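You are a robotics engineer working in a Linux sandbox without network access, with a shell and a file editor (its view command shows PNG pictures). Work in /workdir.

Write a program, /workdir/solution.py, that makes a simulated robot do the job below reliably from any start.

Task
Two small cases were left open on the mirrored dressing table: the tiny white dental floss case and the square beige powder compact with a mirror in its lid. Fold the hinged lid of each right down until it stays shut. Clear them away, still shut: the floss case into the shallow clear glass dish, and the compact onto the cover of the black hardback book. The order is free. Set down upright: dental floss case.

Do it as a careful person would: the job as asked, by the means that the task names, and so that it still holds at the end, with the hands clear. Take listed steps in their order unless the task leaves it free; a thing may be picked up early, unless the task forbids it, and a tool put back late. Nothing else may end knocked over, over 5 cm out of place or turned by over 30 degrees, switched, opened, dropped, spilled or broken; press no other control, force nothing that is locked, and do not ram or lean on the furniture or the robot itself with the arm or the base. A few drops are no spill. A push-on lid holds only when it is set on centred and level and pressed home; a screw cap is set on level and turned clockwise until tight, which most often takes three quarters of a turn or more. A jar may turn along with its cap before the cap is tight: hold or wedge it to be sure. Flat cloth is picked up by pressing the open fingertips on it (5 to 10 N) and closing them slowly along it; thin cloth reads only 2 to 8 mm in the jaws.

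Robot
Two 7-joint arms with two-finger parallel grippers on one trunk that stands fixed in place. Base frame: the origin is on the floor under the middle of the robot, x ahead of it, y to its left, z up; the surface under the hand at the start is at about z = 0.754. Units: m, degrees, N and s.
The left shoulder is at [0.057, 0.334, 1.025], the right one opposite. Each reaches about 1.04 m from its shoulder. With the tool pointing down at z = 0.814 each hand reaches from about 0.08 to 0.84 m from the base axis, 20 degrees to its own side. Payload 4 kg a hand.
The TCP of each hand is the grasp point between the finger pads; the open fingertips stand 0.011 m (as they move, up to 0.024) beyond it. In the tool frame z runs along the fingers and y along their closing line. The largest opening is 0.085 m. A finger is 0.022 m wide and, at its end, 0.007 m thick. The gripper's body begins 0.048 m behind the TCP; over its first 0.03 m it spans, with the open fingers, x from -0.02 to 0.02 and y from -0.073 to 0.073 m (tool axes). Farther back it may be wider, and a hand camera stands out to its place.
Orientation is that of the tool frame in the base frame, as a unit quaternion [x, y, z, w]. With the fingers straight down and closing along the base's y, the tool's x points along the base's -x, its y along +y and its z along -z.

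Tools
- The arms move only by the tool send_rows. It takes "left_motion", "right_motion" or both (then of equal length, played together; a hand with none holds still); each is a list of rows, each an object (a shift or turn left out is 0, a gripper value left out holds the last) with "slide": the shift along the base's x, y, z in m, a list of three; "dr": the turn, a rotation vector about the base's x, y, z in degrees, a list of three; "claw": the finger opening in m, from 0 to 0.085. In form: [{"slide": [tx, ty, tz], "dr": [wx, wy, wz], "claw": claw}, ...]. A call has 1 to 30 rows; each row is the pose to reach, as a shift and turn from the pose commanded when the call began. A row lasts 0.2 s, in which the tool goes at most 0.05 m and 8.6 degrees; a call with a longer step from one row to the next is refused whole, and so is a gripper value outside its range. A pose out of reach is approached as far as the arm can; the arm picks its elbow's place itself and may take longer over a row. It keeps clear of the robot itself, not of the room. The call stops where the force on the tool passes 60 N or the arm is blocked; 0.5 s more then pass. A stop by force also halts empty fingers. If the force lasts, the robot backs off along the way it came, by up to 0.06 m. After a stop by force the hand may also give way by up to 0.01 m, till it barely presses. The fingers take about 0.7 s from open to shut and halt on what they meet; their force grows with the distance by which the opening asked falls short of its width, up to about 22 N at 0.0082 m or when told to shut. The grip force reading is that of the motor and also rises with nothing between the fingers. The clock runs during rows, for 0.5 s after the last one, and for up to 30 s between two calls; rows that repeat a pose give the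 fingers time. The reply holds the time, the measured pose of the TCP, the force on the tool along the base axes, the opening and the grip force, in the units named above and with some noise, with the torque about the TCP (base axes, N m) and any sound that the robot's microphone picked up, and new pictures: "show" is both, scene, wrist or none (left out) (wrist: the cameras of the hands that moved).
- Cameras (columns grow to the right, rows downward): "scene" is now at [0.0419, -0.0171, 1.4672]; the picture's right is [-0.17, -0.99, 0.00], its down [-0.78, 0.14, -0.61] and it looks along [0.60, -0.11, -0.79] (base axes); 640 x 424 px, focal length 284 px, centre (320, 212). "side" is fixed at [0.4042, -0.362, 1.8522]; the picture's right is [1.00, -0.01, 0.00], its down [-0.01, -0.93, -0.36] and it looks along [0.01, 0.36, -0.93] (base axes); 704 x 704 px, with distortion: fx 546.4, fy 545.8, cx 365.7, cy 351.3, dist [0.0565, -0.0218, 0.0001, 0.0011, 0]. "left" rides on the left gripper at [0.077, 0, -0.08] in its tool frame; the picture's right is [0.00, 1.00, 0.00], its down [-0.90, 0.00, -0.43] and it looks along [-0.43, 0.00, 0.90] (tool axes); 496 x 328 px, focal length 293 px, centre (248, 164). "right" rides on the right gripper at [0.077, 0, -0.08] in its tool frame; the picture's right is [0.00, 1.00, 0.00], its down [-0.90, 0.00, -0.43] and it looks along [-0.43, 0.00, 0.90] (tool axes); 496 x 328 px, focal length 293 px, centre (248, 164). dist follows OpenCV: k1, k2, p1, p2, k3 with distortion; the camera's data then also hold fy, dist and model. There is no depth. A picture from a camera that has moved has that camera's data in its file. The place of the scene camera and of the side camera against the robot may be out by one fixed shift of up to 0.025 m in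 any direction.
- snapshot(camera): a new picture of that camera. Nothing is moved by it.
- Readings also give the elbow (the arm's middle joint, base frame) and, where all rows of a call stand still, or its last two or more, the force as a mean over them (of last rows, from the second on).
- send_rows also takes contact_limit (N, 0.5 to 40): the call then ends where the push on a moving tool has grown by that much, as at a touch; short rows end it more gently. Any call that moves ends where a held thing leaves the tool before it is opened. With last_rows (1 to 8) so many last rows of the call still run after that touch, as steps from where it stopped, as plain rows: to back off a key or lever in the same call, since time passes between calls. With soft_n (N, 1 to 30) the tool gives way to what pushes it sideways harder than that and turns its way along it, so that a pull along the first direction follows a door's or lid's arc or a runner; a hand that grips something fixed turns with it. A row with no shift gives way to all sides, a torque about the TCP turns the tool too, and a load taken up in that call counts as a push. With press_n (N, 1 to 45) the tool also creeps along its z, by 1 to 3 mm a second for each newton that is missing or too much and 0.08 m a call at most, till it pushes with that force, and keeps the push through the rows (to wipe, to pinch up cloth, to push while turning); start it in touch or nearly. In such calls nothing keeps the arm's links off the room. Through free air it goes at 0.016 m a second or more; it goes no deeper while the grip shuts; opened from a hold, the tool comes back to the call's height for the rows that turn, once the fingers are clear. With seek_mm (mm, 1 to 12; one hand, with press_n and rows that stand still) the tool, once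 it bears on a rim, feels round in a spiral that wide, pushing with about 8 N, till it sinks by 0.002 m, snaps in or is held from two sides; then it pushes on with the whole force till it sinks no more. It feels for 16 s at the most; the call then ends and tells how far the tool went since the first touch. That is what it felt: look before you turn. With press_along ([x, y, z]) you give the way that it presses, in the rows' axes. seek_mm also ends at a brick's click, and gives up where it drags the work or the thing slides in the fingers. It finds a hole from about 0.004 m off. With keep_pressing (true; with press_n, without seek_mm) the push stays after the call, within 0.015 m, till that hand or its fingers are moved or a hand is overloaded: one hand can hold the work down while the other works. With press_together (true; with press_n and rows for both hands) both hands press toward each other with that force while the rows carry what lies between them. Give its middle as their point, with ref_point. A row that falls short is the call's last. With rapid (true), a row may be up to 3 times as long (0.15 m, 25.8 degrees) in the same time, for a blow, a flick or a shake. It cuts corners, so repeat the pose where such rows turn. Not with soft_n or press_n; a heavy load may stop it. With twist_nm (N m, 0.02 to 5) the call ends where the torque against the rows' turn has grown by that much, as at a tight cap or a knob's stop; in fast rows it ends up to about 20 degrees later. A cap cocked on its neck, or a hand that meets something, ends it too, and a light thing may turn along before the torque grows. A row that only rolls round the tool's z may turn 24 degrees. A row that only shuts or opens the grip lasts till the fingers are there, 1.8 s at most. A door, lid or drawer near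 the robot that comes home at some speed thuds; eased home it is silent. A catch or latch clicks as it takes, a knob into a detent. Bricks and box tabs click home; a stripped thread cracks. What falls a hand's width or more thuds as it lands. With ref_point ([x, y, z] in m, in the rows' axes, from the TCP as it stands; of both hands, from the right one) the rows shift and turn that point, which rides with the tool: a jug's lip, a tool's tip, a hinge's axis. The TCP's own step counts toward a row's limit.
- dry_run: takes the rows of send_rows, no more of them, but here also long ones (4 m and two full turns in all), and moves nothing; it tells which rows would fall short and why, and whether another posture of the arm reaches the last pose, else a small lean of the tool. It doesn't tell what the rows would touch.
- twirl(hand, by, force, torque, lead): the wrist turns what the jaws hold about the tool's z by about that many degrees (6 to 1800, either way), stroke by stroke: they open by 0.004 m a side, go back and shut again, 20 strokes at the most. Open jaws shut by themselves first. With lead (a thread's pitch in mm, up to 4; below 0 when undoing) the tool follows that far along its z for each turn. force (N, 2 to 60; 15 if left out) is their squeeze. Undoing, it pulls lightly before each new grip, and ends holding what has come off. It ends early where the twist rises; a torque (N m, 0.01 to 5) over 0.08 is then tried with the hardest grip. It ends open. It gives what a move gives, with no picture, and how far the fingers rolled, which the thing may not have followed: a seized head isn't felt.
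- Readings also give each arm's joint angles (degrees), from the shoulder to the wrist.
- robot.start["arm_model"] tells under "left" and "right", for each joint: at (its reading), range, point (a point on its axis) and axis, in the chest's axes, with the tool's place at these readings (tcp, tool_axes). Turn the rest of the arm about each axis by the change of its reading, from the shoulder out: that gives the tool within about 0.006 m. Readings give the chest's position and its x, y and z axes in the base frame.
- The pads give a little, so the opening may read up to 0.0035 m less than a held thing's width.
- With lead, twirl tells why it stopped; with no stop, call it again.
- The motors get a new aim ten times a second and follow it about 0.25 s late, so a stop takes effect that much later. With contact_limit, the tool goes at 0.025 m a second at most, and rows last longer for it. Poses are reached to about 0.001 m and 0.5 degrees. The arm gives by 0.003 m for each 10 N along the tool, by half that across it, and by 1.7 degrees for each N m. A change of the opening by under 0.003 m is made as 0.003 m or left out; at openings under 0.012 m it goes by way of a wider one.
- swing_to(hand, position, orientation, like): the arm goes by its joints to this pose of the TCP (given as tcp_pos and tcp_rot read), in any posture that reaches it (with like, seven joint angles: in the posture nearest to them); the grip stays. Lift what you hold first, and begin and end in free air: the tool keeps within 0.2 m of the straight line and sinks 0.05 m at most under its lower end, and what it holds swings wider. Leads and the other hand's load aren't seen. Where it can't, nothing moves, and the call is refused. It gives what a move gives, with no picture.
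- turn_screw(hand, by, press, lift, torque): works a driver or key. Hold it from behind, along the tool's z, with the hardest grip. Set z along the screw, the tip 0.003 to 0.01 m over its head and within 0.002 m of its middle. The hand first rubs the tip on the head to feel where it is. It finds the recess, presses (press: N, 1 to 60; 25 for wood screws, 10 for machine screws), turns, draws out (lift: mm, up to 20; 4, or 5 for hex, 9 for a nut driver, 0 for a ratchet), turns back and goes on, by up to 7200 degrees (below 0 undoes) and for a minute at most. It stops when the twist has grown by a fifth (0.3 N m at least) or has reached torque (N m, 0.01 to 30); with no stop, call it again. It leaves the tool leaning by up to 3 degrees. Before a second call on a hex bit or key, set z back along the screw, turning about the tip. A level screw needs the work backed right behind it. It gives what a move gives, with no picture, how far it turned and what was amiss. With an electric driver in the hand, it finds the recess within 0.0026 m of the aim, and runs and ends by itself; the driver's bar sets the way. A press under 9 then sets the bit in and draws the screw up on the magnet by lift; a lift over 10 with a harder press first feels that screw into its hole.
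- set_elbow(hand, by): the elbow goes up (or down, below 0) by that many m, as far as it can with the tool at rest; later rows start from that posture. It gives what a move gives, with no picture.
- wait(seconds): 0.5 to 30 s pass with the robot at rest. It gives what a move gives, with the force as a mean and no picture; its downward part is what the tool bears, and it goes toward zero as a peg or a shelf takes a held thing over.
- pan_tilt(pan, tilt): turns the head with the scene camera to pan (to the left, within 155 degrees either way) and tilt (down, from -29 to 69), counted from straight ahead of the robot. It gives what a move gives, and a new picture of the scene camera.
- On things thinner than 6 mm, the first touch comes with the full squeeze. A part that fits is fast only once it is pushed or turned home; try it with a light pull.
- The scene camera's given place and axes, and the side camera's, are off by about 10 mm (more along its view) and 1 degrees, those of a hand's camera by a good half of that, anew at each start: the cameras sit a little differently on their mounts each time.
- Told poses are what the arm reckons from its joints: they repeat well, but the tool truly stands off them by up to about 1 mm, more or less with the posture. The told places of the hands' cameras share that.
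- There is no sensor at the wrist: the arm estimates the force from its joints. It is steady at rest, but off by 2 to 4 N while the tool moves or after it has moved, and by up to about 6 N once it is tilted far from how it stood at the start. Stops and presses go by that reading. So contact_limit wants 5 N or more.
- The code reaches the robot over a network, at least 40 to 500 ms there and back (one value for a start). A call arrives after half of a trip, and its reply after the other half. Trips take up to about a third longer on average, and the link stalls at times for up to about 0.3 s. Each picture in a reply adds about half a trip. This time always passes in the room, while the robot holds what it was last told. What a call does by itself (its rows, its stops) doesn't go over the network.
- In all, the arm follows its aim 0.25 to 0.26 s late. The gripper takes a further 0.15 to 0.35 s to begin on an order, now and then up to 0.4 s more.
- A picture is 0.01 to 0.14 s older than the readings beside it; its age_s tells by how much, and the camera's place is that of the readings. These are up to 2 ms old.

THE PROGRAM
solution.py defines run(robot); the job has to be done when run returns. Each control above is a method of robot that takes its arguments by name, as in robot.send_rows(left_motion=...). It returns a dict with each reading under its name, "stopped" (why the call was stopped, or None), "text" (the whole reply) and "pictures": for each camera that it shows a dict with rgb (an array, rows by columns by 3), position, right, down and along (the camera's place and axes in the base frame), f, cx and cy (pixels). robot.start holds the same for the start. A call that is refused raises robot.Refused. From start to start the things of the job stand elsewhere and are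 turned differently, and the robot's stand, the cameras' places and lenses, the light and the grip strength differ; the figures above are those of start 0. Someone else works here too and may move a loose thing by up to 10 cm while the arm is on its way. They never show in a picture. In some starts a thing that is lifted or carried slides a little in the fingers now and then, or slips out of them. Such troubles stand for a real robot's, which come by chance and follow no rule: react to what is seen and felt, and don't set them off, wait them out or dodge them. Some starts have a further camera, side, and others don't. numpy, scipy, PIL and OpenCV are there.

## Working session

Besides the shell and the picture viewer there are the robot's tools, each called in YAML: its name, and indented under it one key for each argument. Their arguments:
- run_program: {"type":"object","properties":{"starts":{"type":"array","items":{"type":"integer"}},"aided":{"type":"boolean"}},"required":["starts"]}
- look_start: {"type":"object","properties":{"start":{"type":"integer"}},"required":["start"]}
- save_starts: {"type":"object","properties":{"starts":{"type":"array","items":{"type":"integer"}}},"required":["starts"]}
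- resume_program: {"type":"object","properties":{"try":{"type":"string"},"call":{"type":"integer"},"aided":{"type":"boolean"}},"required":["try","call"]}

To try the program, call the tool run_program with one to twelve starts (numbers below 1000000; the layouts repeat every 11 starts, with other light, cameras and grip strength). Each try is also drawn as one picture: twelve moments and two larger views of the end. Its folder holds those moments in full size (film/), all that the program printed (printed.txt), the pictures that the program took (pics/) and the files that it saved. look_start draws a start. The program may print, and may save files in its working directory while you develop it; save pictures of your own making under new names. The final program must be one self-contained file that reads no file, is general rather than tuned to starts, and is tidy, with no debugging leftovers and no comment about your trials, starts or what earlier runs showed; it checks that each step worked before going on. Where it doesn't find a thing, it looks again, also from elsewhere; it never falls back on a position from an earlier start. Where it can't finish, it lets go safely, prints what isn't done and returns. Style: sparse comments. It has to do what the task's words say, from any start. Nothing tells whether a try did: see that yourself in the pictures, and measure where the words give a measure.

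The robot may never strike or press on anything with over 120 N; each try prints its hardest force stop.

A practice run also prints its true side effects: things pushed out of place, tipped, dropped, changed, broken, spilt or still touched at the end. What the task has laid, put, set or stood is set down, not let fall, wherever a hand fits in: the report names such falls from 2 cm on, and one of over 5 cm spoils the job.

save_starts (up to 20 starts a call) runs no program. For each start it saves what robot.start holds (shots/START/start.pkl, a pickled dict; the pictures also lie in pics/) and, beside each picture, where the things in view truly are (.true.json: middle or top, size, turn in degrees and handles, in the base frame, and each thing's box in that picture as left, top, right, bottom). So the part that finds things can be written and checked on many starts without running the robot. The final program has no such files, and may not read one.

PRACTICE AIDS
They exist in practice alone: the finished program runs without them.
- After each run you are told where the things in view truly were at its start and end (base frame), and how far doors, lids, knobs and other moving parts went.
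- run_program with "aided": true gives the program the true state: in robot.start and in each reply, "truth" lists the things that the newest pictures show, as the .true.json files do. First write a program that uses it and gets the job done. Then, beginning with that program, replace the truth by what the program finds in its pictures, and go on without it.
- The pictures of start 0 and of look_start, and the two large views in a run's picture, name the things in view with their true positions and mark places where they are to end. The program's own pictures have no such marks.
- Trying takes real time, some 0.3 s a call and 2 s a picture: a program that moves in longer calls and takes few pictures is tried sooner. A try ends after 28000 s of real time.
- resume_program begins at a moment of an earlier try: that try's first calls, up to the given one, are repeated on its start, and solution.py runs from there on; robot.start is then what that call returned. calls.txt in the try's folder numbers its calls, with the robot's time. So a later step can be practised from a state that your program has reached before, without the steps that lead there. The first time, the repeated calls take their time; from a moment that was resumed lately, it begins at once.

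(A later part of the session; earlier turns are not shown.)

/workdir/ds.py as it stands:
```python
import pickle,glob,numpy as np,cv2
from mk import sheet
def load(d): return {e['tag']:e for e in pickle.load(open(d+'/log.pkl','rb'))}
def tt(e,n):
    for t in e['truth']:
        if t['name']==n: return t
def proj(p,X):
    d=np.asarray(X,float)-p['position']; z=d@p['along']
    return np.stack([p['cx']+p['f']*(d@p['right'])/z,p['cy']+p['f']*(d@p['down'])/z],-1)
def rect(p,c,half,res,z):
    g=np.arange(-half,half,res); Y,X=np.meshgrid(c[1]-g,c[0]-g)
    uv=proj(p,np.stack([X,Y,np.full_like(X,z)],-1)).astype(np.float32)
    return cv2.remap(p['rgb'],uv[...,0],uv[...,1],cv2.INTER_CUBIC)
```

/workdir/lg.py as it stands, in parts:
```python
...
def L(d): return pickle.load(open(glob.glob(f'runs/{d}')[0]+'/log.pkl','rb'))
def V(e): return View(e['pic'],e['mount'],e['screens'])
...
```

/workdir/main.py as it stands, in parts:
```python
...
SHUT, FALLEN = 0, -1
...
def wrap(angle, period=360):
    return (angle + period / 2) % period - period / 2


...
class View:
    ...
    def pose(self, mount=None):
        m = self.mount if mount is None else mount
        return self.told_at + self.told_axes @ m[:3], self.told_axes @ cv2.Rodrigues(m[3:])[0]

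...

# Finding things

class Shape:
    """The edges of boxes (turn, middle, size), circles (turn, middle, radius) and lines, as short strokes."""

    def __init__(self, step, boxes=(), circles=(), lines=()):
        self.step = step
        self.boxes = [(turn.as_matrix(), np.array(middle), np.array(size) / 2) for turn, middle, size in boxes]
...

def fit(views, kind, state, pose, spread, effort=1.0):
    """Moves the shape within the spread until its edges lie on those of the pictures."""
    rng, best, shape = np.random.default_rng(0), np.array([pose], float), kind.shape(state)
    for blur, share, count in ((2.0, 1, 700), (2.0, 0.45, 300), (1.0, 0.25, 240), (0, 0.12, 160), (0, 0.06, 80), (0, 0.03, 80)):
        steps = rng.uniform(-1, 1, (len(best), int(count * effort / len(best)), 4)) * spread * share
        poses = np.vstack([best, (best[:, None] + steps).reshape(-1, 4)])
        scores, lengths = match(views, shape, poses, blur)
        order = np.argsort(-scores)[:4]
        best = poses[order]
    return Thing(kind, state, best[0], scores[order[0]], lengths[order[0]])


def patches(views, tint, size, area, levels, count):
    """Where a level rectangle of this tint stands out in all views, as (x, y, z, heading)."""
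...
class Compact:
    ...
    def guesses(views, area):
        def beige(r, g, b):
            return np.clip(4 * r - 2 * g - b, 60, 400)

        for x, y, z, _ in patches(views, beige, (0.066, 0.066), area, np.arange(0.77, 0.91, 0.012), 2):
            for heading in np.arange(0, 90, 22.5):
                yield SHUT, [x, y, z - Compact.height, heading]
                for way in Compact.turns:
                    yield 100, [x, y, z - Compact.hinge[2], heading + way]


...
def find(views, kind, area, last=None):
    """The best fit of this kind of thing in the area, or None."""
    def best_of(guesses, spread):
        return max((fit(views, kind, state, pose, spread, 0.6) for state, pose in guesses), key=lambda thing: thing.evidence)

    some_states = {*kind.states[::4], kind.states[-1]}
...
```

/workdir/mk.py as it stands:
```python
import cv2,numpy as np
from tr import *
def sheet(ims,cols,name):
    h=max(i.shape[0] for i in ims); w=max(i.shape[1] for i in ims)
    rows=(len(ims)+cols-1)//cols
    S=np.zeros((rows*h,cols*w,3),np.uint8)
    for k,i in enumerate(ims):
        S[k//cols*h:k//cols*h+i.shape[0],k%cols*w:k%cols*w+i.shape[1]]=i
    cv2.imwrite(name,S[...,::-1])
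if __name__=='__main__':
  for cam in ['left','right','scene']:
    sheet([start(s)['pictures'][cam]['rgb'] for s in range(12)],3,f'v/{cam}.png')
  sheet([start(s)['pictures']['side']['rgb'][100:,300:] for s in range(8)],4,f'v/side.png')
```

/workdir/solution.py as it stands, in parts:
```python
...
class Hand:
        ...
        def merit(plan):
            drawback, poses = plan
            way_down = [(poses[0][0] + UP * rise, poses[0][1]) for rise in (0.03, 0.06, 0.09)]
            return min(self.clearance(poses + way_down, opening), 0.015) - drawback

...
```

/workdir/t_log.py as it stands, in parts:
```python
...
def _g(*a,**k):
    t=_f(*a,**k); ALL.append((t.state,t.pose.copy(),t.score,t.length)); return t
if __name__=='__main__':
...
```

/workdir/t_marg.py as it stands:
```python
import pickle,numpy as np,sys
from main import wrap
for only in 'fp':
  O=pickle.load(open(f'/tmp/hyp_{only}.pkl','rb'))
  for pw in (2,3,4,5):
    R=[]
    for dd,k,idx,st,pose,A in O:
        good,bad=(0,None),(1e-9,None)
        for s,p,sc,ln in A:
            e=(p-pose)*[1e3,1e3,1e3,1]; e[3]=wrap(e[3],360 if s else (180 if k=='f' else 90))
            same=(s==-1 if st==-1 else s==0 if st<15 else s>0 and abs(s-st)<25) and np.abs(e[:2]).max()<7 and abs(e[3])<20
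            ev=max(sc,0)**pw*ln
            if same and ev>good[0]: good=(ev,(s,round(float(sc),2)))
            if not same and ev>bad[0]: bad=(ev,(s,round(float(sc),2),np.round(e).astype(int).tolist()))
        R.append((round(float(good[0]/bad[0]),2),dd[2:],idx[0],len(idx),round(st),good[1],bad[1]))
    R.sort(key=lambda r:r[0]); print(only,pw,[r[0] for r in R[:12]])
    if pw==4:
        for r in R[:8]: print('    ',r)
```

View /workdir/v/a.png

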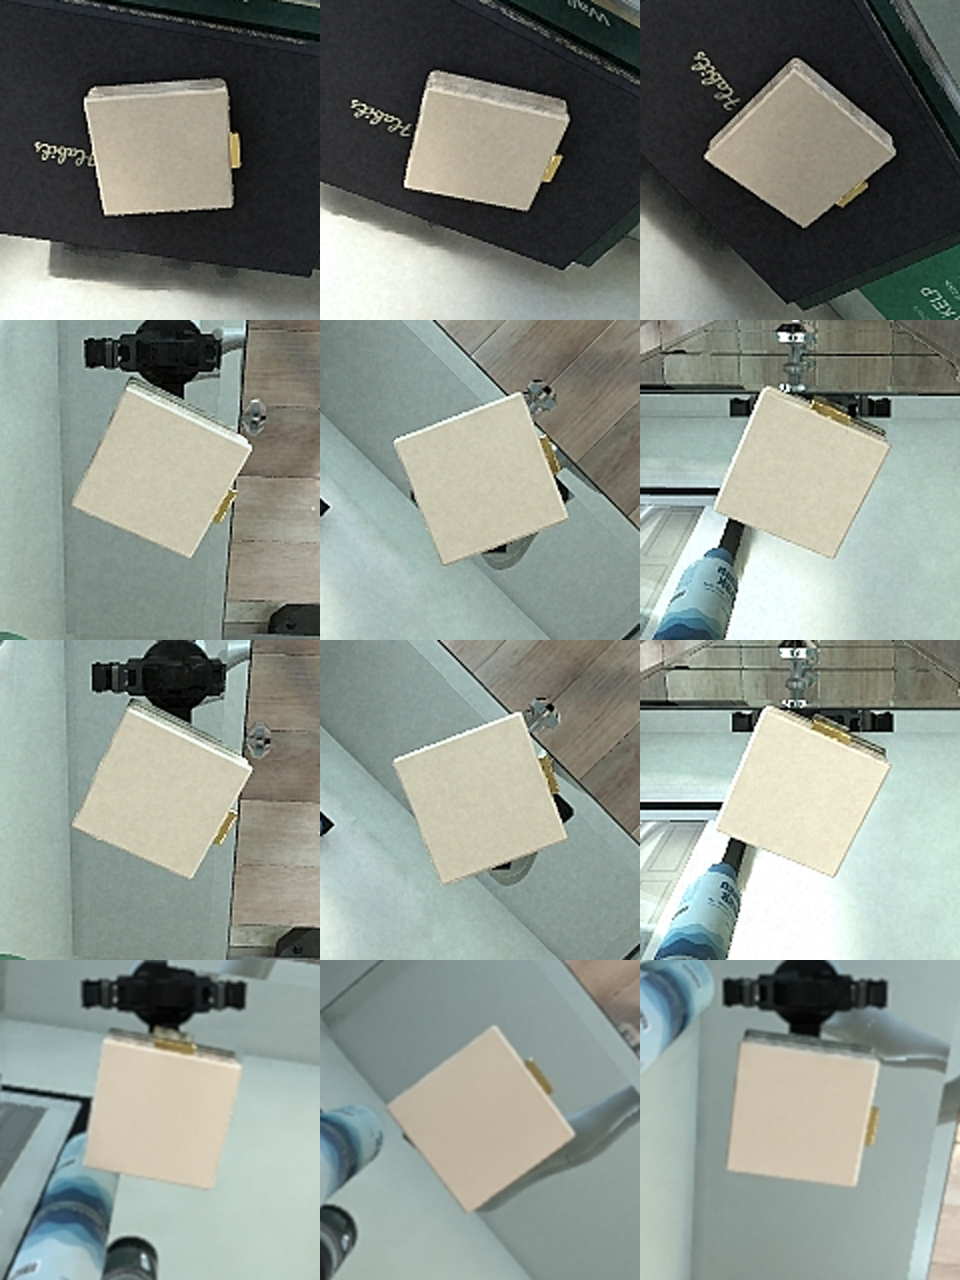

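```bash
cd /workdir && python3 - <<'EOF'
s=open('main.py').read()
def rep(a,b,n=1):
    global s
    assert s.count(a)==n,(a,s.count(a))
    s=s.replace(a,b)
rep('''        for x, y, z, _ in patches(views, beige, (0.066, 0.066), area, np.arange(0.77, 0.91, 0.012), 2):
            for heading in np.arange(0, 90, 22.5):
                yield SHUT, [x, y, z - Compact.height, heading]
                for way in Compact.turns:
                    yield 100, [x, y, z - Compact.hinge[2], heading + way]
''','''        for level in np.arange(0.77, 0.92, 0.014):
            for (x, y, z, _), heading in product(patches(views, beige, (0.07, 0.07), area, (level,), 2), np.arange(0, 90, 22.5)):
                yield SHUT, [x, y, z - Compact.height, heading]
                for way in Compact.turns:
                    yield 100, [x, y, z - Compact.hinge[2], heading + way]
''')
rep('''    def best_of(guesses, spread):
        return max((fit(views, kind, state, pose, spread, 0.6) for state, pose in guesses), key=lambda thing: thing.evidence)
''','''    def merit(thing):
        turned_round = last and min(last.state, thing.state) > SHUT and abs(wrap(thing.pose[3] - last.pose[3])) > 120
        return thing.evidence * (0.6 if turned_round else 1)

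    def best_of(guesses, spread):
        rough = sorted((fit(views, kind, state, pose, spread, ROUGH) for state, pose in guesses), key=merit)
        return max((fit(views, kind, thing.state, thing.pose, spread * 0.7) for thing in rough[-10:]), key=merit)
''')
rep('''def fit(views, kind, state, pose, spread, effort=1.0):''','''def fit(views, kind, state, pose, spread, rounds=FINE):''')
rep('''    for blur, share, count in ((2.0, 1, 700), (2.0, 0.45, 300), (1.0, 0.25, 240), (0, 0.12, 160), (0, 0.06, 80), (0, 0.03, 80)):
        steps = rng.uniform(-1, 1, (len(best), int(count * effort / len(best)), 4)) * spread * share
''','''    for blur, share, count in rounds:
        steps = rng.uniform(-1, 1, (len(best), count // len(best), 4)) * spread * share
''')
rep('''# Finding things
''','''# Finding things

# Rounds of a fit: the picture's blur, the share of the spread that is searched, and the number of trials.
ROUGH = ((2.0, 1, 300), (1.0, 0.4, 120), (1.0, 0.15, 60))
FINE = ((2.0, 1, 600), (2.0, 0.45, 280), (1.0, 0.25, 240), (0, 0.12, 160), (0, 0.06, 80), (0, 0.03, 80))

''')
open('main.py','w').write(s)
EOF
sed -i 's/t=_f(\*a,\*\*k); ALL.append/t=_f(*a,**k); len(a)==5 and ALL.append/' t_log.py
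(python3 t_log.py f '012_*' '011_*' > /tmp/f.txt &  python3 t_log.py p '012_*' '011_*' > /tmp/p.txt; wait); grep -h BAD /tmp/f.txt /tmp/p.txt; head -8 /tmp/f.txt /tmp/p.txt; python3 t_marg.py | grep -A8 ' 4 '; python3 t_find.py | grep -v runs
```

```text
==> /tmp/f.txt <==
012_start0 f 0 6 101 100 0.43 [-0.  -0.7 -1.8  0.3] 3.4s 
012_start0 f 9 3 101 100 0.53 [-0.2 -0.7 -2.2  0.2] 1.5s 
012_start0 f 14 3 49 50 0.42 [-0.  -0.3 -1.2 -0.3] 1.5s 
012_start0 f 19 3 0 0 0.58 [-0.2 -0.  -1.8  0.2] 1.5s 
012_start0 f 25 3 0 0 0.54 [ 0.1  0.1 -0.8  0.1] 1.5s 
012_start1 f 0 6 101 100 0.44 [-0.6 -0.3  0.6 -0.7] 3.5s 
012_start1 f 9 3 101 100 0.48 [-0.7 -0.4  0.2 -0.7] 1.4s 
012_start1 f 14 3 48 50 0.43 [-0.4  0.2 -1.3 -0.5] 1.5s 

==> /tmp/p.txt <==
012_start0 p 28 5 100 100 0.52 [ 1.1  0.5 -0.3  0.5] 9.7s 
012_start0 p 36 3 100 100 0.52 [ 0.9  0.4 -0.1  0.8] 3.8s 
012_start0 p 41 3 0 0 0.53 [-0.1  0.8 -0.7  0.7] 3.9s 
012_start0 p 47 3 0 0 0.68 [0.8 1.1 0.5 0.4] 4.0s 
012_start1 p 45 5 100 100 0.59 [-0.2 -1.1  0.2  0. ] 9.8s 
012_start1 p 53 3 100 100 0.63 [ 0.3 -0.6 -0.2 -0.1] 5.7s 
012_start1 p 58 3 0 0 0.66 [-0.8 -0.3 -0.9  0.4] 4.8s 
012_start1 p 61 3 0 0 0.69 [-1.  -0.5 -0.5  0.4] 4.9s 
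f 4 [1.21, 1.65, 1.74, 2.04, 2.07, 2.08, 2.13, 2.13, 2.31, 2.38, 2.45, 2.54]
     (1.21, '2_start1', 14, 3, 48, (50, 0.43), (50, 0.44, [-1, -15, -5, 180]))
     (1.65, '2_start0', 14, 3, 49, (50, 0.42), (50, 0.36, [-14, -5, 0, 179]))
     (1.74, '2_start5', 27, 3, 49, (50, 0.48), (50, 0.44, [-4, -14, -1, 179]))
     (2.04, '2_start1', 24, 3, -1, (-1, 0.5), (50, 0.43, [-1, 2, -17, 0]))
     (2.07, '1_start0', 13, 3, 48, (50, 0.48), (50, 0.39, [-14, -4, 1, 179]))
     (2.08, '2_start5', 14, 3, 49, (50, 0.46), (50, 0.42, [3, -15, -1, 179]))
     (2.13, '2_start3', 9, 3, 101, (100, 0.58), (30, 0.51, [-4, 7, -1, 0]))
     (2.13, '2_start4', 14, 3, 101, (100, 0.57), (30, 0.51, [-10, 3, -4, 0]))
--
p 4 [1.3, 1.65, 1.98, 2.16, 2.28, 2.39, 2.43, 2.47, 2.55, 2.57, 2.62, 2.62]
     (1.3, '1_start9', 73, 5, 100, (100, 0.45), (0, 0.52, [0, 0, -8, -1]))
     (1.65, '2_start3', 41, 3, 100, (100, 0.56), (0, 0.62, [0, -2, -9, 0]))
     (1.98, '2_start5', 66, 5, 100, (100, 0.54), (0, 0.57, [3, -1, -14, 1]))
     (2.16, '1_start9', 81, 3, 100, (100, 0.51), (0, 0.53, [0, -2, -5, 0]))
     (2.28, '1_start0', 34, 3, 100, (100, 0.53), (0, 0.54, [1, 0, -8, 1]))
     (2.39, '2_start2', 41, 3, 100, (100, 0.58), (0, 0.58, [3, 3, -7, 0]))
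     (2.43, '2_start5', 74, 3, 100, (100, 0.57), (0, 0.58, [0, 0, -12, 0]))
     (2.47, '2_start4', 55, 3, 0, (0, 0.57), (30, 0.42, [3, 2, -11, -92]))
  floss 100 0.42 [-0.2 -0.8 -3.6 -0.2] dish 0 0.25 [-0.4 -0.3 -3.9  0. ] 5.3 3.8
  comp 100 0.53 [ 0.3  0.1 -1.   0.6] book 0 0.39 [-2.2  0.4  2.2 -0.1] cap 0 0.57 [ 1.2  0.4 -0.8 -0. ] 10.0
  floss 100 0.42 [ 0.1 -0.5 -1.  -1.1] dish 0 0.24 [-0.3  0.  -1.4 -0. ] 5.1 3.3
  comp 100 0.61 [-0.3 -0.8  0.4  0.2] book 0 0.47 [-0.9 -0.5  1.8 -0.2] cap 0 0.53 [-0.4 -0.2 -0.4 -0. ] 8.9
  floss 100 0.41 [-0.1 -1.1  0.6  0.3] dish 0 0.33 [-0.2 -0.9 -0.1  0. ] 4.8 3.4
  comp 100 0.60 [-0.5  0.2  0.3 -0.1] book 0 0.46 [-1.5  0.6  2.1 -0.3] cap 0 0.57 [-1.   0.5  0.2 -0. ] 8.8
  floss 100 0.37 [-0.2 -0.9  1.   0.5] dish 0 0.19 [ 0.8  0.  -0.3 -0. ] 4.7 3.0
  comp 100 0.51 [ 0.1 -1.8 -3.1  0.1] book 0 0.49 [-0.6 -2.8  0.  -0.3] cap 0 0.59 [-0.  -1.5 -3.1 -0. ] 8.2
  floss 100 0.44 [ 2.3 -1.3 -2.5  1.2] dish 0 0.25 [ 1.2 -2.  -2.5  0. ] 4.5 3.2
  comp 100 0.58 [ 0.1 -1.  -1.4 -0.1] book 0 0.46 [-0.4 -0.1 -0.2 -0.1] cap 0 0.61 [ 0.2 -0.  -1.6 -0. ] 8.4
  floss 100 0.50 [-0.1 -0.7  1.9 -0.3] dish 0 0.23 [-0.1 -0.4 -0.   0. ] 4.5 3.2
  comp 100 0.43 [ 3.8 -1.7  3.  -0.7] book 0 0.42 [-1.1 -2.3  9.2 -1. ] cap 0 0.42 [ 1.7 -2.2  4.7 -0. ] 8.2
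  floss 100 0.35 [ 0.  -0.5 -3.7 -1. ] dish 0 0.36 [-1.  -0.9 -2.8 -0. ] 4.5 3.3
  comp 100 0.62 [-0.4  0.1 -2.4  0.2] book 0 0.45 [-1.2  1.2 -1.4 -0.2] cap 0 0.60 [-0.8  0.8 -2.7 -0. ] 9.2
  floss 100 0.46 [ 1.  -0.7  0.9 -0.3] dish 0 0.24 [-1.1 -3.   0.8  0. ] 5.0 3.5
  comp 100 0.58 [-0.2 -1.7  0.3  0.2] book 0 0.43 [-1.  -3.7  5.  -0.1] cap 0 0.55 [-0.  -1.4  0.7 -0. ] 8.1
  floss 100 0.46 [ 0.5 -0.3  0.4  1.1] dish 0 0.23 [-0.5 -0.8 -0.1  0. ] 4.7 3.6
  comp 100 0.49 [-0.6 -0.8 -4.2  1.1] book 0 0.46 [-1.5  0.   0.3 -0.2] cap 0 0.53 [-0.7 -0.3 -2.7 -0. ] 8.2
  floss 100 0.40 [ 0.2  0.5 -0.8 -0.3] dish 0 0.23 [-0.2  0.8 -0.2 -0. ] 4.9 3.8
  comp 100 0.59 [ 1.3 -0.4  2.  -0.1] book 0 0.47 [ 0.8 -0.4  3.2 -0.6] cap 0 0.58 [ 1.5 -0.3  1.6 -0. ] 8.4
  floss 100 0.43 [ 0.9  0.2  2.7 -0.5] dish 0 0.27 [ 0.4 -0.1  2.5 -0. ] 4.9 3.7
  comp 100 0.61 [ 0.6 -1.3  1.8  0.2] book 0 0.43 [-0.6 -1.5  3.9 -0.3] cap 0 0.55 [ 0.5 -0.8  0.9 -0. ] 9.1
  floss 100 0.48 [-1.1 -1.  -0.5 -0.1] dish 0 0.31 [-1.9 -0.   1.7 -0. ] 4.4 3.2
  comp 100 0.48 [-0.7 -0.6 -0.7 -0.4] book 0 0.44 [-0.3  0.6  1.5 -0.4] cap 0 0.56 [ 0.5 -0.1 -0.9 -0. ] 9.0
```

```bash
cd /workdir && cat main.py dbg.py > solution.py; sed -n 40,44p runs/012_start1/calls.txt | cut -c1-200
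```

```text
40 107.9 s send_rows
41 109.6 s send_rows
42 111.4 s send_rows
43 112.4 s send_rows
44 115.0 s send_rows
```

resume_program:
  try: "012_start1"
  call: 42
  aided: true

```text
start 1: the program ran to its end; ended at 463 s after 129 calls; force stops 0; side effects: none; picture: runs/013_start1/film.png
truly, at the start (base frame, m): floss case lid middle [0.534, -0.187, 0.781], turned to 100.7 degrees (shut 0.0, open 115.0); powder compact lid middle [0.593, 0.368, 0.845], turned to 100.0 degrees (shut 0.0, open 125.0); dental floss case middle [0.534, -0.17, 0.767], turned -178.0 degrees; crystal dish middle [0.509, -0.394, 0.816], turned 160.0 degrees; powder compact middle [0.55, 0.37, 0.805], turned 177.0 degrees; black hardback book middle [0.787, 0.389, 0.878], turned 180.0 degrees; bottle cap middle [0.636, 0.33, 0.932], turned -150.0 degrees; splash mask bottle middle [0.636, 0.33, 0.867], turned -150.0 degrees; jar lid middle [0.666, 0.368, 0.829], turned -90.0 degrees; jar lid middle [0.649, 0.16, 0.774], turned -90.0 degrees; black jar middle [0.649, 0.16, 0.766], turned -90.0 degrees; gold bead bracelet middle [0.759, 0.223, 0.839], turned -140.0 degrees; gold beaded ring middle [0.74, 0.162, 0.837], turned 180.0 degrees; book cover middle [0.788, 0.389, 0.886], turned to -0.0 degrees (shut 0.0, open 175.0); jar lid middle [0.615, 0.59, 0.839], turned -90.0 degrees; torn-off sachet strip middle [0.607, -0.064, 0.754], its own corners [[0.654, -0.044, 0.754], [0.549, -0.062, 0.754], [0.547, -0.085, 0.754], [0.67, -0.063, 0.754]], 100% lying open
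truly, at the end (base frame, m): floss case lid middle [0.511, -0.395, 0.834], turned to 0.1 degrees (shut 0.0, open 115.0); powder compact lid middle [0.779, 0.404, 0.901], turned to 0.0 degrees (shut 0.0, open 125.0); dental floss case middle [0.511, -0.395, 0.818], turned 150.0 degrees; crystal dish middle [0.509, -0.394, 0.816], turned 160.0 degrees; powder compact middle [0.779, 0.404, 0.892], turned -165.0 degrees; black hardback book middle [0.787, 0.389, 0.878], turned 180.0 degrees; bottle cap middle [0.636, 0.33, 0.932], turned -150.0 degrees; splash mask bottle middle [0.636, 0.33, 0.867], turned -150.0 degrees; jar lid middle [0.666, 0.368, 0.829], turned -90.0 degrees; small glass jar middle [0.666, 0.368, 0.816], turned -90.0 degrees; torn-off sachet strip middle [0.607, -0.063, 0.754], its own corners [[0.655, -0.043, 0.754], [0.55, -0.06, 0.754], [0.547, -0.083, 0.754], [0.671, -0.063, 0.754]], 100% lying open; jar lid middle [0.615, 0.59, 0.839], turned -90.0 degrees; bamboo stirrer middle [0.491, 0.61, 0.803], turned 3.0 degrees; jar lid middle [0.649, 0.16, 0.774], turned -90.0 degrees; book cover middle [0.788, 0.389, 0.886], turned to -0.0 degrees (shut 0.0, open 175.0); clay mask jar middle [0.615, 0.59, 0.821], turned -90.0 degrees
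truly, parts that move: floss case lid turns from 0 (shut) to 115 (open) degrees: 100.7 at the start, -0.1 to 100.8 on the way, 0.1 at the end; powder compact lid turns from 0 (shut) to 125 (open) degrees: 100 at the start, -0 to 100 on the way, 0 at the end; book cover turns from 0 (shut) to 175 (open) degrees: -0 at the start, -0 to -0 on the way, -0 at the end; dressing table wide drawer slides from 0 (shut) to 257 (open) mm: 0 at the start, 0 to 0 on the way, 0 at the end; dressing table top right drawer slides from 0 (shut) to 273 (open) mm: 0 at the start, 0 to 0 on the way, 0 at the end; dressing table second right drawer slides from 0 (shut) to 273 (open) mm: 0 at the start, 0 to 0 on the way, 0 at the end; jewelry box top drawer slides from 0 (shut) to 95 (open) mm: 0 at the start, 0 to 0 on the way, 0 at the end; dressing table top left drawer slides from 0 (shut) to 273 (open) mm: 0 at the start, 0 to 0 on the way, 0 at the end
The floss case is shut and in its place.
The powder compact is shut and in its place.
```

```bash
cd /workdir && cat > lv.sh <<'EOF'
#!/bin/bash
# lv.sh run from to : condensed log
sed -E 's/STOP: stopped in row [0-9]+ \((left|right) hand\): /STOP /; s/the force on the tool changed by as much.*tool got/touch/; s/send_ //; s/state=//; s/ ev=[-0-9]+//; s/tilt=0 //; s/floss case/floss/; s/powder compact/compact/' runs/$1/log.txt | awk -v a=${2:-0} -v b=${3:-9999} '$1>=a && $1<=b' | cut -c1-175
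EOF
chmod +x lv.sh; ./lv.sh 013_start1 135 300
```

```text
 146.2   #11 r 4 at [0.4894, -0.3906, 0.9744] F [-3.1, -1.4, -1.4] w 0.0853 j [87, 28, 79, 154]
 148.3   #12 r 7 at [0.5206, -0.4089, 0.9739] F [-1.1, -0.7, -1.1] w 0.0853 j [70, 14, 89, 128]
 150.3   #13 r 7 at [0.5097, -0.3753, 0.9743] F [0.0, -0.3, -2.5] w 0.0853 j [90, 10, 67, 82]
 150.3 FIND glass dish [6, 7, 8] 0 [0.5082, -0.3937, 0.7987] h=0.0 sc=0.22 | true [0.509, -0.394, 0.816] h=160 z=[0.8, 0.831] lid=None
 156.8   #14 r 10 at [0.5325, -0.0254, 0.9298] F [0.1, -2.0, -1.6] w 0.0853 j [75, 18, 65, 41]
 158.8   #15 r 7 at [0.5451, -0.0553, 0.93] F [-1.2, -1.4, -2.2] w 0.0853 j [66, 17, 77, 92]
 160.8   #16 r 7 at [0.5194, -0.0356, 0.9303] F [-0.3, -0.9, -1.9] w 0.0853 j [68, 32, 81, 118]
 160.8 FIND floss [9, 10, 11] -1 [0.5311, -0.0378, 0.7529] h=97.6 sc=0.58 | true [0.532, -0.041, 0.761] h=98 tilt=90 z=[0.754, 0.769] lid=1.0
 160.8 >> stand_up
 160.8 >> pick_up
 160.8 >> press_down
 168.4   #17 r 26 at [0.5314, -0.0381, 0.8069] F [-1.5, -2.1, -1.4] w 0.0 j [81, 8, 52, -30]
 168.4 CHECK floss 12 True -1 [0.53, -0.0378, 0.7529] h=96.2 sc=0.57 shift [-1.1, 0.0, 0.0, -1.4] | true [0.532, -0.041, 0.761] h=98 tilt=90 z=[0.754, 0.769] lid=1.0
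 171.6   #18 r 16 at [0.5312, -0.0374, 0.7925] F [-2.1, -2.3, -1.3] w 0.0 j [81, 8, 50, -30] STOP touch
 173.1   #19 r 8 at [0.5315, -0.0372, 0.7925] F [-2.3, -2.0, -0.6] w 0.0 j [81, 8, 50, -30] STOP touch
 173.9   #20 r 1 at [0.531, -0.0373, 0.817] F [0.7, -0.8, -2.3] w 0.0 j [81, 8, 53, -30]
 175.6   #21 r 5 at [0.5305, -0.0382, 0.8102] F [0.5, -1.5, -0.1] w 0.05 j [81, 8, 52, -30]
 177.6   #22 r 7 at [0.5306, -0.0382, 0.7797] F [-2.4, -0.1, -0.6] w 0.05 j [82, 8, 49, -30]
 178.4   #23 r 1 at [0.5306, -0.038, 0.7802] F [-2.2, 0.4, -0.3] w 0.05 j [82, 8, 49, -30]
 178.4 CHECK floss 13 True -1 [0.5323, -0.0365, 0.7533] h=100.0 sc=0.50 shift [1.2, 1.3, 0.0, 2.5] | true [0.533, -0.04, 0.761] h=98 tilt=90 z=[0.754, 0.769] lid=0.1
 180.6   #24 r 2 at [0.5306, -0.038, 0.7802] F [-2.4, -0.4, 2.1] w 0.034 j [82, 8, 49, -30]
 180.6 >> carry
 184.0   #25 r 13 at [0.5308, -0.0384, 0.8041] F [0.2, -1.2, -3.1] w 0.034 j [81, 27, 55, 38]
 184.0 >> set_down
 186.8   #26 r 16 at [0.5307, -0.0383, 0.7807] F [-0.2, 0.0, -1.8] w 0.034 j [82, 28, 52, 38] STOP touch
 187.9   #27 r 8 at [0.5308, -0.0382, 0.7807] F [-0.5, 0.6, -2.0] w 0.034 j [82, 28, 52, 38] STOP touch
 189.3   #28 r 2 at [0.5309, -0.0382, 0.7807] F [-0.3, 0.5, -2.2] w 0.05 j [82, 28, 52, 38]
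 190.9   #29 r 4 at [0.5304, -0.0385, 0.9308] F [-0.5, -0.9, -0.9] w 0.05 j [73, 22, 71, 42]
 191.9   #30 r 2 at [0.5321, -0.0263, 0.9295] F [-0.5, -0.3, -2.8] w 0.0848 j [75, 18, 66, 40]
 194.1   #31 r 7 at [0.545, -0.0547, 0.9295] F [-1.0, -0.5, -2.6] w 0.0848 j [65, 18, 78, 92]
 196.1   #32 r 7 at [0.5197, -0.036, 0.9297] F [-2.5, -1.3, -0.9] w 0.0848 j [67, 34, 82, 117]
 196.1 FIND floss [14, 15, 16] -1 [0.5309, -0.0368, 0.7526] h=179.5 sc=0.56 | true [0.535, -0.036, 0.761] h=-180 tilt=90 z=[0.754, 0.769] lid=0.0
 196.1 >> stand_up
 196.1 >> pick_up
 196.1 >> press_down
 203.4   #33 r 27 at [0.5315, -0.0364, 0.8065] F [-1.9, 0.1, -2.2] w 0.0 j [81, 8, 52, -38]
 203.4 CHECK floss 17 True -1 [0.5293, -0.0364, 0.7526] h=178.7 sc=0.55 shift [-1.6, 0.4, 0.0, -0.8] | true [0.535, -0.036, 0.761] h=-180 tilt=90 z=[0.754, 0.769] lid=0.0
 206.5   #34 r 16 at [0.5316, -0.0363, 0.7925] F [-1.0, -0.9, 0.6] w 0.0 j [81, 8, 50, -38] STOP touch
 208.1   #35 r 8 at [0.5311, -0.0365, 0.7925] F [-1.2, -0.8, 0.4] w 0.0 j [82, 8, 50, -38] STOP touch
 208.9   #36 r 1 at [0.5304, -0.0375, 0.8174] F [-0.1, -0.4, -2.5] w 0.0 j [81, 8, 53, -38]
 212.0   #37 r 12 at [0.5167, -0.037, 0.8085] F [0.7, 0.6, 0.5] w 0.05 j [125, 12, -18, -86]
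 213.9   #38 r 7 at [0.5174, -0.0373, 0.778] F [-0.2, -0.2, 0.4] w 0.05 j [124, 9, -20, -87]
 214.7   #39 r 1 at [0.5174, -0.0372, 0.7783] F [-0.3, -0.2, 0.6] w 0.05 j [124, 9, -20, -87]
 214.7 CHECK floss 18 True -1 [0.5316, -0.0364, 0.7533] h=179.3 sc=0.54 shift [0.7, 0.4, 0.0, -0.2] | true [0.535, -0.036, 0.761] h=-180 tilt=90 z=[0.754, 0.769] lid=0.0
 216.4   #40 r 2 at [0.5174, -0.0371, 0.7784] F [-0.1, 0.1, 0.7] w 0.034 j [124, 9, -20, -87]
 222.2   #41 r 26 at [0.5134, -0.0343, 0.8135] F [1.0, -0.1, -0.6] w 0.034 j [112, 118, -21, -5]
 222.2 >> set_down
 225.4   #42 r 17 at [0.5138, -0.035, 0.7828] F [1.4, -0.5, 1.0] w 0.034 j [112, 114, -16, -2] STOP touch
 226.6   #43 r 7 at [0.5132, -0.0342, 0.7831] F [1.6, 0.3, 1.2] w 0.034 j [112, 114, -16, -2] STOP touch
 228.0   #44 r 2 at [0.5133, -0.0342, 0.7831] F [2.1, 0.3, -0.2] w 0.05 j [112, 114, -16, -2]
 229.4   #45 r 4 at [0.5126, -0.0346, 0.93] F [-0.4, -1.1, 0.3] w 0.05 j [107, 133, -38, -12]
 231.3   #46 r 7 at [0.5192, -0.0354, 0.9293] F [-0.3, -1.4, -2.8] w 0.0853 j [70, 135, -88, -9]
 233.4   #47 r 7 at [0.5451, -0.0544, 0.9297] F [-1.6, 0.2, -0.2] w 0.0853 j [68, 121, -98, -40]
 235.6   #48 r 7 at [0.5321, -0.0253, 0.93] F [-1.5, -1.0, -2.1] w 0.0853 j [78, 120, -88, -87]
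 235.6 FIND floss [19, 20, 21] 0 [0.5242, -0.0363, 0.7542] h=-10.2 sc=0.55 | true [0.526, -0.036, 0.767] h=-10 z=[0.754, 0.781] lid=5.8
 235.6 >> pick_up
 235.6 >> press_down
 238.5   #49 r 5 at [0.524, -0.0367, 0.8263] F [-0.2, -1.8, -0.8] w 0.0 j [83, 117, -80, -89]
 238.5 CHECK floss 22 True 0 [0.5243, -0.0368, 0.7542] h=-11.8 sc=0.49 shift [0.1, -0.5, 0.0, -1.6] | true [0.526, -0.036, 0.767] h=-10 z=[0.754, 0.781] lid=5.8
 241.8   #50 r 16 at [0.5253, -0.0373, 0.8114] F [-0.7, -1.3, -0.3] w 0.0 j [84, 116, -79, -89] STOP touch HEARD: thud
 243.4   #51 r 8 at [0.5248, -0.037, 0.8114] F [-1.4, -3.0, -0.1] w 0.0 j [84, 116, -78, -89] STOP touch
 244.2   #52 r 1 at [0.5247, -0.0362, 0.8363] F [0.1, -1.0, -2.4] w 0.0 j [83, 118, -80, -90]
 245.7   #53 r 5 at [0.5241, -0.0356, 0.8348] F [-0.8, -2.3, -2.6] w 0.03 j [83, 118, -80, -90]
 248.3   #54 r 10 at [0.524, -0.0358, 0.785] F [0.0, -1.3, -2.3] w 0.03 j [85, 115, -76, -88]
 249.1   #55 r 1 at [0.5241, -0.0359, 0.7851] F [-0.4, -1.4, -2.2] w 0.03 j [85, 115, -75, -88]
 249.1 CHECK floss 23 True 0 [0.5261, -0.0364, 0.7533] h=-9.2 sc=0.55 shift [1.9, -0.1, 0.0, 1.1] | true [0.526, -0.036, 0.767] h=-10 z=[0.754, 0.781] lid=-0.0
 250.6   #56 r 2 at [0.5241, -0.0358, 0.7852] F [-0.3, 0.0, -1.1] w 0.0147 j [85, 115, -76, -89]
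 250.6 >> carry
 257.8   #57 r 30 at [0.5098, -0.3585, 0.8803] F [0.0, -1.1, -2.6] w 0.0147 j [101, 134, -67, 9]
 259.2   #58 r 4 at [0.5081, -0.3934, 0.8748] F [-1.0, -0.3, -2.5] w 0.0147 j [101, 134, -66, 20]
 259.2 CHECK glass dish 24 False 0 [0.5088, -0.3898, 0.7987] h=0.0 sc=0.25 shift [0.6, 3.8, 0.0, 0.0] | true [0.509, -0.394, 0.816] h=160 z=[0.8, 0.831] lid=None
 261.1   #59 r 6 at [0.4892, -0.3901, 0.9758] F [-1.1, -2.5, -3.7] w 0.0147 j [90, 150, -82, 30]
 263.1   #60 r 7 at [0.5212, -0.4085, 0.9749] F [-1.0, -1.4, -2.1] w 0.0147 j [72, 136, -105, -3]
 265.2   #61 r 7 at [0.5099, -0.3749, 0.9746] F [-0.9, -0.6, -3.6] w 0.0147 j [92, 129, -91, -41]
 265.2 FIND glass dish [25, 26, 27] 0 [0.5081, -0.3944, 0.7991] h=0.0 sc=0.22 | true [0.509, -0.394, 0.816] h=160 z=[0.8, 0.831] lid=None
 265.2 >> carry
 269.7   #62 r 16 at [0.5074, -0.3936, 0.8894] F [-1.1, 0.2, 0.1] w 0.0147 j [100, 134, -69, 20]
 269.7 CHECK glass dish 28 False 0 [0.5083, -0.39, 0.7991] h=0.0 sc=0.25 shift [0.3, 4.3, 0.0, 0.0] | true [0.509, -0.394, 0.816] h=160 z=[0.8, 0.831] lid=None
 271.3   #63 r 5 at [0.4899, -0.3909, 0.976] F [-2.6, -2.3, -2.1] w 0.0147 j [90, 147, -83, 32]
 273.4   #64 r 7 at [0.5209, -0.4097, 0.9754] F [-1.1, -1.4, -2.2] w 0.0147 j [72, 134, -107, -1]
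 275.4   #65 r 7 at [0.5097, -0.3758, 0.976] F [-0.2, -0.8, -1.3] w 0.0147 j [92, 128, -92, -40]
 275.4 FIND glass dish [29, 30, 31] 0 [0.5083, -0.3942, 0.8] h=0.0 sc=0.22 | true [0.509, -0.394, 0.816] h=160 z=[0.8, 0.831] lid=None
 275.4 >> carry
 279.9   #66 r 15 at [0.5083, -0.3936, 0.8905] F [-0.8, -1.0, -0.4] w 0.0147 j [100, 132, -71, 22]
 279.9 CHECK glass dish 32 True 0 [0.5082, -0.3939, 0.8] h=0.0 sc=0.23 shift [-0.1, 0.2, 0.0, 0.0] | true [0.509, -0.394, 0.816] h=160 z=[0.8, 0.831] lid=None
 279.9 >> set_down
 285.1   #67 r 25 at [0.5084, -0.394, 0.833] F [0.0, -2.6, -1.7] w 0.0147 j [104, 126, -65, 26] STOP touch
 286.2   #68 r 6 at [0.5085, -0.394, 0.833] F [0.7, -1.5, -1.1] w 0.0147 j [104, 126, -65, 26] STOP touch
 287.6   #69 r 2 at [0.5085, -0.394, 0.833] F [1.0, -2.0, -1.9] w 0.03 j [104, 126, -65, 26]
 288.9   #70 r 3 at [0.5082, -0.3936, 0.9302] F [-2.8, 0.6, -0.7] w 0.03 j [97, 135, -76, 20]
 290.3   #71 r 4 at [0.497, -0.3922, 0.9509] F [-0.9, -1.2, -3.3] w 0.0853 j [90, 144, -82, 36]
 292.4   #72 r 7 at [0.5221, -0.4102, 0.9496] F [-2.0, -2.4, -2.3] w 0.0853 j [74, 132, -104, 1]
 294.4   #73 r 7 at [0.5095, -0.3823, 0.951] F [-0.8, -2.6, -1.1] w 0.0853 j [95, 125, -91, -36]
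 294.4 FIND floss [33, 34, 35] 0 [0.5107, -0.3955, 0.8042] h=60.4 sc=0.51 | true [0.511, -0.395, 0.818] h=60 z=[0.805, 0.832] lid=0.1
 297.5   #74 r 4 at [0.509, -0.3818, 1.0802] F [-1.5, -2.3, -2.4] w 0.0853 j [78, 134, -104, -46]
 298.5   #75 r 1 at [0.4695, -0.382, 1.0797] F [-2.4, -1.2, -1.2] w 0.0853 j [86, 138, -101, -44]
```

```bash
cd /workdir && grep -h '!!' runs/012_start[024]/log.txt runs/013*/log.txt; grep -H 'False' runs/012_start[024]/log.txt runs/013*/log.txt | cut -c1-230; cat > t_chk.py <<'EOF'
import re,sys
from lg import *
np.set_printoptions(precision=2,suppress=True,linewidth=220)
rng=np.random.default_rng(0); KK={'glass dish':Dish,'black book':Book,'floss case':Floss,'powder compact':Compact}
R={}
for d in sys.argv[1:]:
  for dd in sorted(glob.glob('runs/'+d)):
    dd=dd[5:]; E=L(dd)
    for l in open(f'runs/{dd}/log.txt'):
        m=re.search(r'CHECK (\w+ \w+) (\d+) (\w+) state=(-?\d+) (\[.*?\]) h=([-\d.]+) sc=([-\d.]+).*shift (\[.*?\]) \| true (\[.*?\]) h=(-?\d+)',l)
        if not m: continue
        K=KK[m[1]]; v=V(E[int(m[2])]); st=int(m[4]); pose=np.array([*eval(m[5]),float(m[6])]); tr=np.array(eval(m[9]))
        if np.linalg.norm(pose[:2]-tr[:2])>.008 or (st>0 and abs(wrap(pose[3]-int(m[10])))>20): continue
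        neg=[]
        for k in range(8):
            a=rng.uniform(0,6.3); r=rng.uniform(.03,.1)
            neg.append(fit([v],K,st,pose+[r*np.cos(a),r*np.sin(a),0,0],K.spread*[1,1,0,1]).score)
        R.setdefault((K.name,min(st,1)),[]).append((float(m[7]),np.linalg.norm(eval(m[8])[:2]),neg))
for k,r in R.items():
    print(k,len(r),'pos',np.sort([a[0] for a in r])[:6],'shift',np.sort([a[1] for a in r])[-4:],'neg pct50/90/97/100',np.percentile([a[2] for a in r],[50,90,97,100]))
EOF
python3 t_chk.py '011_*' '012_*' '013_*'
```

```text
  47.5 !! fold_floss it is no longer where it was
  59.5 !! fold_floss it is no longer where it was
  96.9 !! fold_floss it is no longer where it was
 401.6 !! carry it slipped out of the fingers
runs/012_start4/log.txt:  47.5 CHECK floss case 13 False state=100 [0.4708, -0.2248, 0.7525] h=-13.7 sc=0.56 ev=66 shift [3.4, -1.1, 0.0, -0.2] | true [0.468, -0.224, 0.767] h=-14 tilt=0 z=[0.754, 0.781] lid=100.7
runs/012_start4/log.txt:  59.5 CHECK floss case 17 False state=100 [0.4714, -0.2245, 0.7516] h=-14.1 sc=0.56 ev=66 shift [3.9, -0.6, 0.0, -0.2] | true [0.468, -0.224, 0.767] h=-14 tilt=0 z=[0.754, 0.781] lid=100.7
runs/012_start4/log.txt:  96.9 CHECK floss case 27 False state=50 [0.4751, -0.2261, 0.7525] h=-12.7 sc=0.66 ev=106 shift [3.5, -1.8, 0.0, 0.8] | true [0.471, -0.225, 0.767] h=-13 tilt=0 z=[0.754, 0.781] lid=48.4
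runs/013_start1/log.txt: 259.2 CHECK glass dish 24 False state=0 [0.5088, -0.3898, 0.7987] h=0.0 sc=0.25 ev=7 shift [0.6, 3.8, 0.0, 0.0] | true [0.509, -0.394, 0.816] h=160 tilt=0 z=[0.8, 0.831] lid=None
runs/013_start1/log.txt: 269.7 CHECK glass dish 28 False state=0 [0.5083, -0.39, 0.7991] h=0.0 sc=0.25 ev=7 shift [0.3, 4.3, 0.0, 0.0] | true [0.509, -0.394, 0.816] h=160 tilt=0 z=[0.8, 0.831] lid=None
('floss case', 1) 48 pos [0.25 0.27 0.3  0.32 0.33 0.36] shift [3.94 3.95 6.67 8.28] neg pct50/90/97/100 [0.13 0.23 0.3  0.46]
('glass dish', 0) 12 pos [0.19 0.21 0.23 0.23 0.25 0.25] shift [1.1  1.52 3.85 4.31] neg pct50/90/97/100 [0.06 0.13 0.14 0.17]
('powder compact', 1) 14 pos [0.5  0.51 0.52 0.53 0.54 0.55] shift [0.45 0.45 0.5  0.67] neg pct50/90/97/100 [0.13 0.21 0.26 0.28]
('powder compact', 0) 20 pos [0.53 0.55 0.55 0.56 0.57 0.58] shift [3.09 3.3  5.02 5.61] neg pct50/90/97/100 [0.19 0.31 0.34 0.43]
('floss case', 0) 16 pos [0.37 0.47 0.49 0.5  0.51 0.53] shift [1.64 1.66 1.9  3.18] neg pct50/90/97/100 [0.17 0.3  0.41 0.52]
('black book', 0) 5 pos [0.46 0.54 0.56 0.57 0.61] shift [2.9  2.9  3.01 3.4 ] neg pct50/90/97/100 [0.29 0.46 0.54 0.56]
('floss case', -1) 4 pos [0.5  0.54 0.55 0.57] shift [0.81 1.1  1.65 1.77] neg pct50/90/97/100 [0.11 0.24 0.27 0.31]
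```

```bash
cd /workdir && ./lv.sh 013_start1 345 470 | cut -c1-160
```

```text
 355.7   #88 l 13 at [0.6162, 0.38, 0.9157] F [-1.8, -1.1, 0.5] w 0.0 j [72, 21, 70, 84]
 355.7 CHECK compact 47 True 100 [0.5496, 0.3692, 0.8023] h=175.7 sc=0.62 shift [-0.3, -0.6, 0.0, -1.3] | true [0.55, 0.37, 0.805] h=177 z=[0.8, 0.811] lid=100.
 357.6   #89 l 6 at [0.6161, 0.3799, 0.8912] F [-0.9, -0.4, 0.2] w 0.0 j [74, 22, 66, 83]
 358.4   #90 l 1 at [0.6161, 0.3799, 0.8917] F [-1.0, -0.6, 0.1] w 0.0 j [74, 22, 66, 83]
 358.4 CHECK compact 48 True 100 [0.5498, 0.3696, 0.8023] h=177.8 sc=0.54 shift [-0.1, -0.2, 0.0, 0.8] | true [0.55, 0.37, 0.805] h=177 z=[0.8, 0.811] lid=100.0
 363.8   #91 l 24 at [0.5352, 0.3841, 0.8545] F [-1.5, -0.2, -1.1] w 0.0 j [95, 23, 53, 80]
 368.2   #92 l 19 at [0.5358, 0.3849, 0.841] F [-2.5, -0.2, -0.1] w 0.0 j [96, 24, 51, 79] STOP touch HEARD: thud
 370.0   #93 l 5 at [0.5356, 0.3849, 0.8409] F [-2.2, 0.6, 0.1] w 0.0 j [96, 24, 51, 79] STOP touch
 371.4   #94 l 4 at [0.5346, 0.3842, 0.9953] F [-3.2, 0.2, 1.1] w 0.0 j [82, 17, 73, 86]
 372.6   #95 l 3 at [0.5519, 0.3412, 1.007] F [-1.6, -0.8, 0.3] w 0.0853 j [78, 11, 75, 78]
 374.8   #96 l 7 at [0.5602, 0.3826, 1.0084] F [-3.2, -0.5, 0.6] w 0.0853 j [57, 14, 98, 125]
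 376.9   #97 l 7 at [0.5214, 0.3651, 1.0068] F [-1.6, -2.0, 0.0] w 0.0853 j [77, 27, 86, 154]
 376.9 FIND compact [49, 50, 51] 0 [0.5491, 0.3699, 0.8012] h=177.3 sc=0.67 | true [0.55, 0.37, 0.805] h=177 z=[0.8, 0.811] lid=-0.0
 376.9 >> pick_up
 376.9 >> press_down
 383.3   #98 l 7 at [0.5483, 0.3694, 0.8557] F [-2.7, 0.4, -1.2] w 0.0 j [92, 40, 61, 154]
 383.3 CHECK compact 52 True 0 [0.5473, 0.3701, 0.8012] h=177.0 sc=0.57 shift [-1.8, 0.1, 0.0, -0.3] | true [0.55, 0.37, 0.805] h=177 z=[0.8, 0.811] lid=-0.0
 386.5   #99 l 16 at [0.5483, 0.3694, 0.841] F [-3.3, -1.8, 0.3] w 0.0 j [93, 41, 59, 153] STOP touch
 388.1   #100 l 8 at [0.5483, 0.3694, 0.841] F [-3.0, -1.2, -1.0] w 0.0 j [93, 42, 59, 153] STOP touch
 388.8   #101 l 1 at [0.5476, 0.3698, 0.8655] F [-2.5, -1.5, 0.6] w 0.0 j [92, 40, 62, 155]
 390.8   #102 l 7 at [0.5449, 0.3707, 0.8535] F [-2.1, 0.6, 0.0] w 0.0853 j [109, 50, 37, 144]
 392.8   #103 l 7 at [0.5447, 0.3703, 0.8209] F [-2.1, 0.4, 0.1] w 0.0853 j [111, 55, 32, 140]
 393.6   #104 l 1 at [0.5451, 0.3707, 0.8213] F [-2.1, 0.4, 0.2] w 0.0853 j [111, 55, 32, 140]
 393.6 CHECK compact 53 True 0 [0.5547, 0.3704, 0.8007] h=177.4 sc=0.53 shift [5.6, 0.4, 0.0, 0.1] | true [0.551, 0.37, 0.805] h=177 z=[0.8, 0.811] lid=-0.0
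 395.8   #105 l 2 at [0.5451, 0.3707, 0.8214] F [-2.0, 0.4, 0.3] w 0.068 j [111, 55, 32, 140]
 395.8 >> carry
 401.6   #106 l 27 at [0.5589, 0.388, 0.8812] F [-1.7, 0.4, -0.2] w 0.0 j [105, 46, 42, 150] STOP the held thing left the tool; the commanded pose is now the me
 401.6 !! carry it slipped out of the fingers
 402.9   #107 l 3 at [0.5584, 0.3875, 0.9946] F [-2.7, 0.9, -0.7] w 0.0 j [94, 34, 58, 160]
 404.4   #108 l 5 at [0.5204, 0.3657, 1.0067] F [-1.1, -0.4, -0.1] w 0.0853 j [77, 28, 86, 152]
 406.5   #109 l 7 at [0.5595, 0.3826, 1.0076] F [-1.8, 1.2, -0.2] w 0.0853 j [57, 15, 98, 124]
 408.5   #110 l 7 at [0.5509, 0.3417, 1.0057] F [-1.2, -0.1, 0.7] w 0.0853 j [79, 11, 74, 78]
 408.5 FIND compact [54, 55, 56] 0 [0.545, 0.3666, 0.8016] h=173.9 sc=0.65 | true [0.546, 0.367, 0.805] h=174 z=[0.8, 0.811] lid=-0.0
 408.5 >> pick_up
 408.5 >> press_down
 417.2   #111 l 18 at [0.5444, 0.3662, 0.8567] F [-1.0, -1.4, 0.9] w 0.0 j [93, 41, 60, 157]
 417.2 CHECK compact 57 True 0 [0.5483, 0.3665, 0.8016] h=173.7 sc=0.64 shift [3.3, -0.1, 0.0, -0.1] | true [0.546, 0.367, 0.805] h=174 z=[0.8, 0.811] lid=-0.0
 420.5   #112 l 16 at [0.545, 0.3671, 0.8409] F [-2.0, 1.0, 0.5] w 0.0 j [94, 42, 59, 156] STOP touch
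 422.0   #113 l 8 at [0.545, 0.367, 0.8409] F [-1.8, -0.2, 0.1] w 0.0 j [94, 42, 59, 156] STOP touch
 423.0   #114 l 1 at [0.5449, 0.3669, 0.8653] F [-1.5, -0.7, -0.5] w 0.0 j [92, 40, 62, 158]
 425.0   #115 l 7 at [0.5411, 0.3666, 0.8534] F [-0.3, 0.9, 1.1] w 0.0853 j [110, 50, 36, 147]
 427.0   #116 l 7 at [0.5409, 0.3669, 0.8217] F [-1.4, -0.4, 0.8] w 0.0853 j [112, 55, 32, 143]
 427.8   #117 l 1 at [0.5409, 0.3668, 0.8219] F [-1.5, -0.4, 0.9] w 0.0853 j [112, 55, 32, 143]
 427.8 CHECK compact 58 True 0 [0.5501, 0.367, 0.8006] h=174.1 sc=0.55 shift [5.0, 0.4, 0.0, 0.2] | true [0.546, 0.367, 0.805] h=174 z=[0.8, 0.811] lid=-0.0
 429.9   #118 l 2 at [0.5409, 0.3669, 0.8221] F [-1.3, -0.5, 0.6] w 0.068 j [112, 55, 32, 143]
 429.9 >> carry
 439.7   #119 l 27 at [0.7736, 0.4025, 0.946] F [-1.9, -0.4, 0.4] w 0.068 j [46, 43, 73, 152]
 439.7 CHECK black book 59 True 0 [0.7828, 0.3893, 0.8887] h=-0.1 sc=0.54 shift [-2.9, -0.1, 0.0, 0.4] | true [0.787, 0.389, 0.878] h=-180 z=[0.872, 0.885] lid=
 439.7 >> set_down
 443.4   #120 l 19 at [0.7738, 0.4029, 0.9093] F [-1.5, 0.2, 2.3] w 0.068 j [50, 43, 68, 150] STOP touch
 444.7   #121 l 7 at [0.7737, 0.4027, 0.9093] F [-0.8, 0.3, 1.8] w 0.068 j [50, 43, 68, 150] STOP touch
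 446.3   #122 l 2 at [0.7738, 0.4027, 0.9094] F [-0.8, 0.4, 1.3] w 0.0853 j [50, 43, 68, 150]
 447.5   #123 l 3 at [0.7734, 0.4026, 0.9952] F [0.1, -1.1, -0.3] w 0.0853 j [39, 41, 80, 156]
 448.9   #124 l 4 at [0.7113, 0.3913, 1.0658] F [-1.5, -0.3, -1.4] w 0.0853 j [24, 37, 103, 166]
 450.6   #125 l 5 at [0.6852, 0.3523, 1.047] F [-0.9, -0.2, -0.4] w 0.0853 j [62, 39, 76, 128]
 452.6   #126 l 5 at [0.7318, 0.3363, 1.0601] F [-0.9, -1.7, -0.1] w 0.0853 j [12, 38, 107, 117]
 452.6 FIND compact [60, 61, 62] 0 [0.7782, 0.4033, 0.8897] h=-165.0 sc=0.73 | true [0.779, 0.404, 0.892] h=-165 z=[0.887, 0.898] lid=0.0
 457.5   #127 l 1 at [0.73, 0.336, 1.0792] F [-0.9, -0.9, -0.6] w 0.0853 j [2, 51, 112, 121]
 460.1   #128 l 7 at [0.4694, 0.3365, 1.0794] F [-1.2, -1.0, 1.0] w 0.0853 j [89, 26, 80, 98]
 463.0   #129 swing l 0 at [0.4201, 0.3196, 1.0804] F [-0.7, 0.0, -1.0] w 0.0853 j [92, 9, 81, 139]
```

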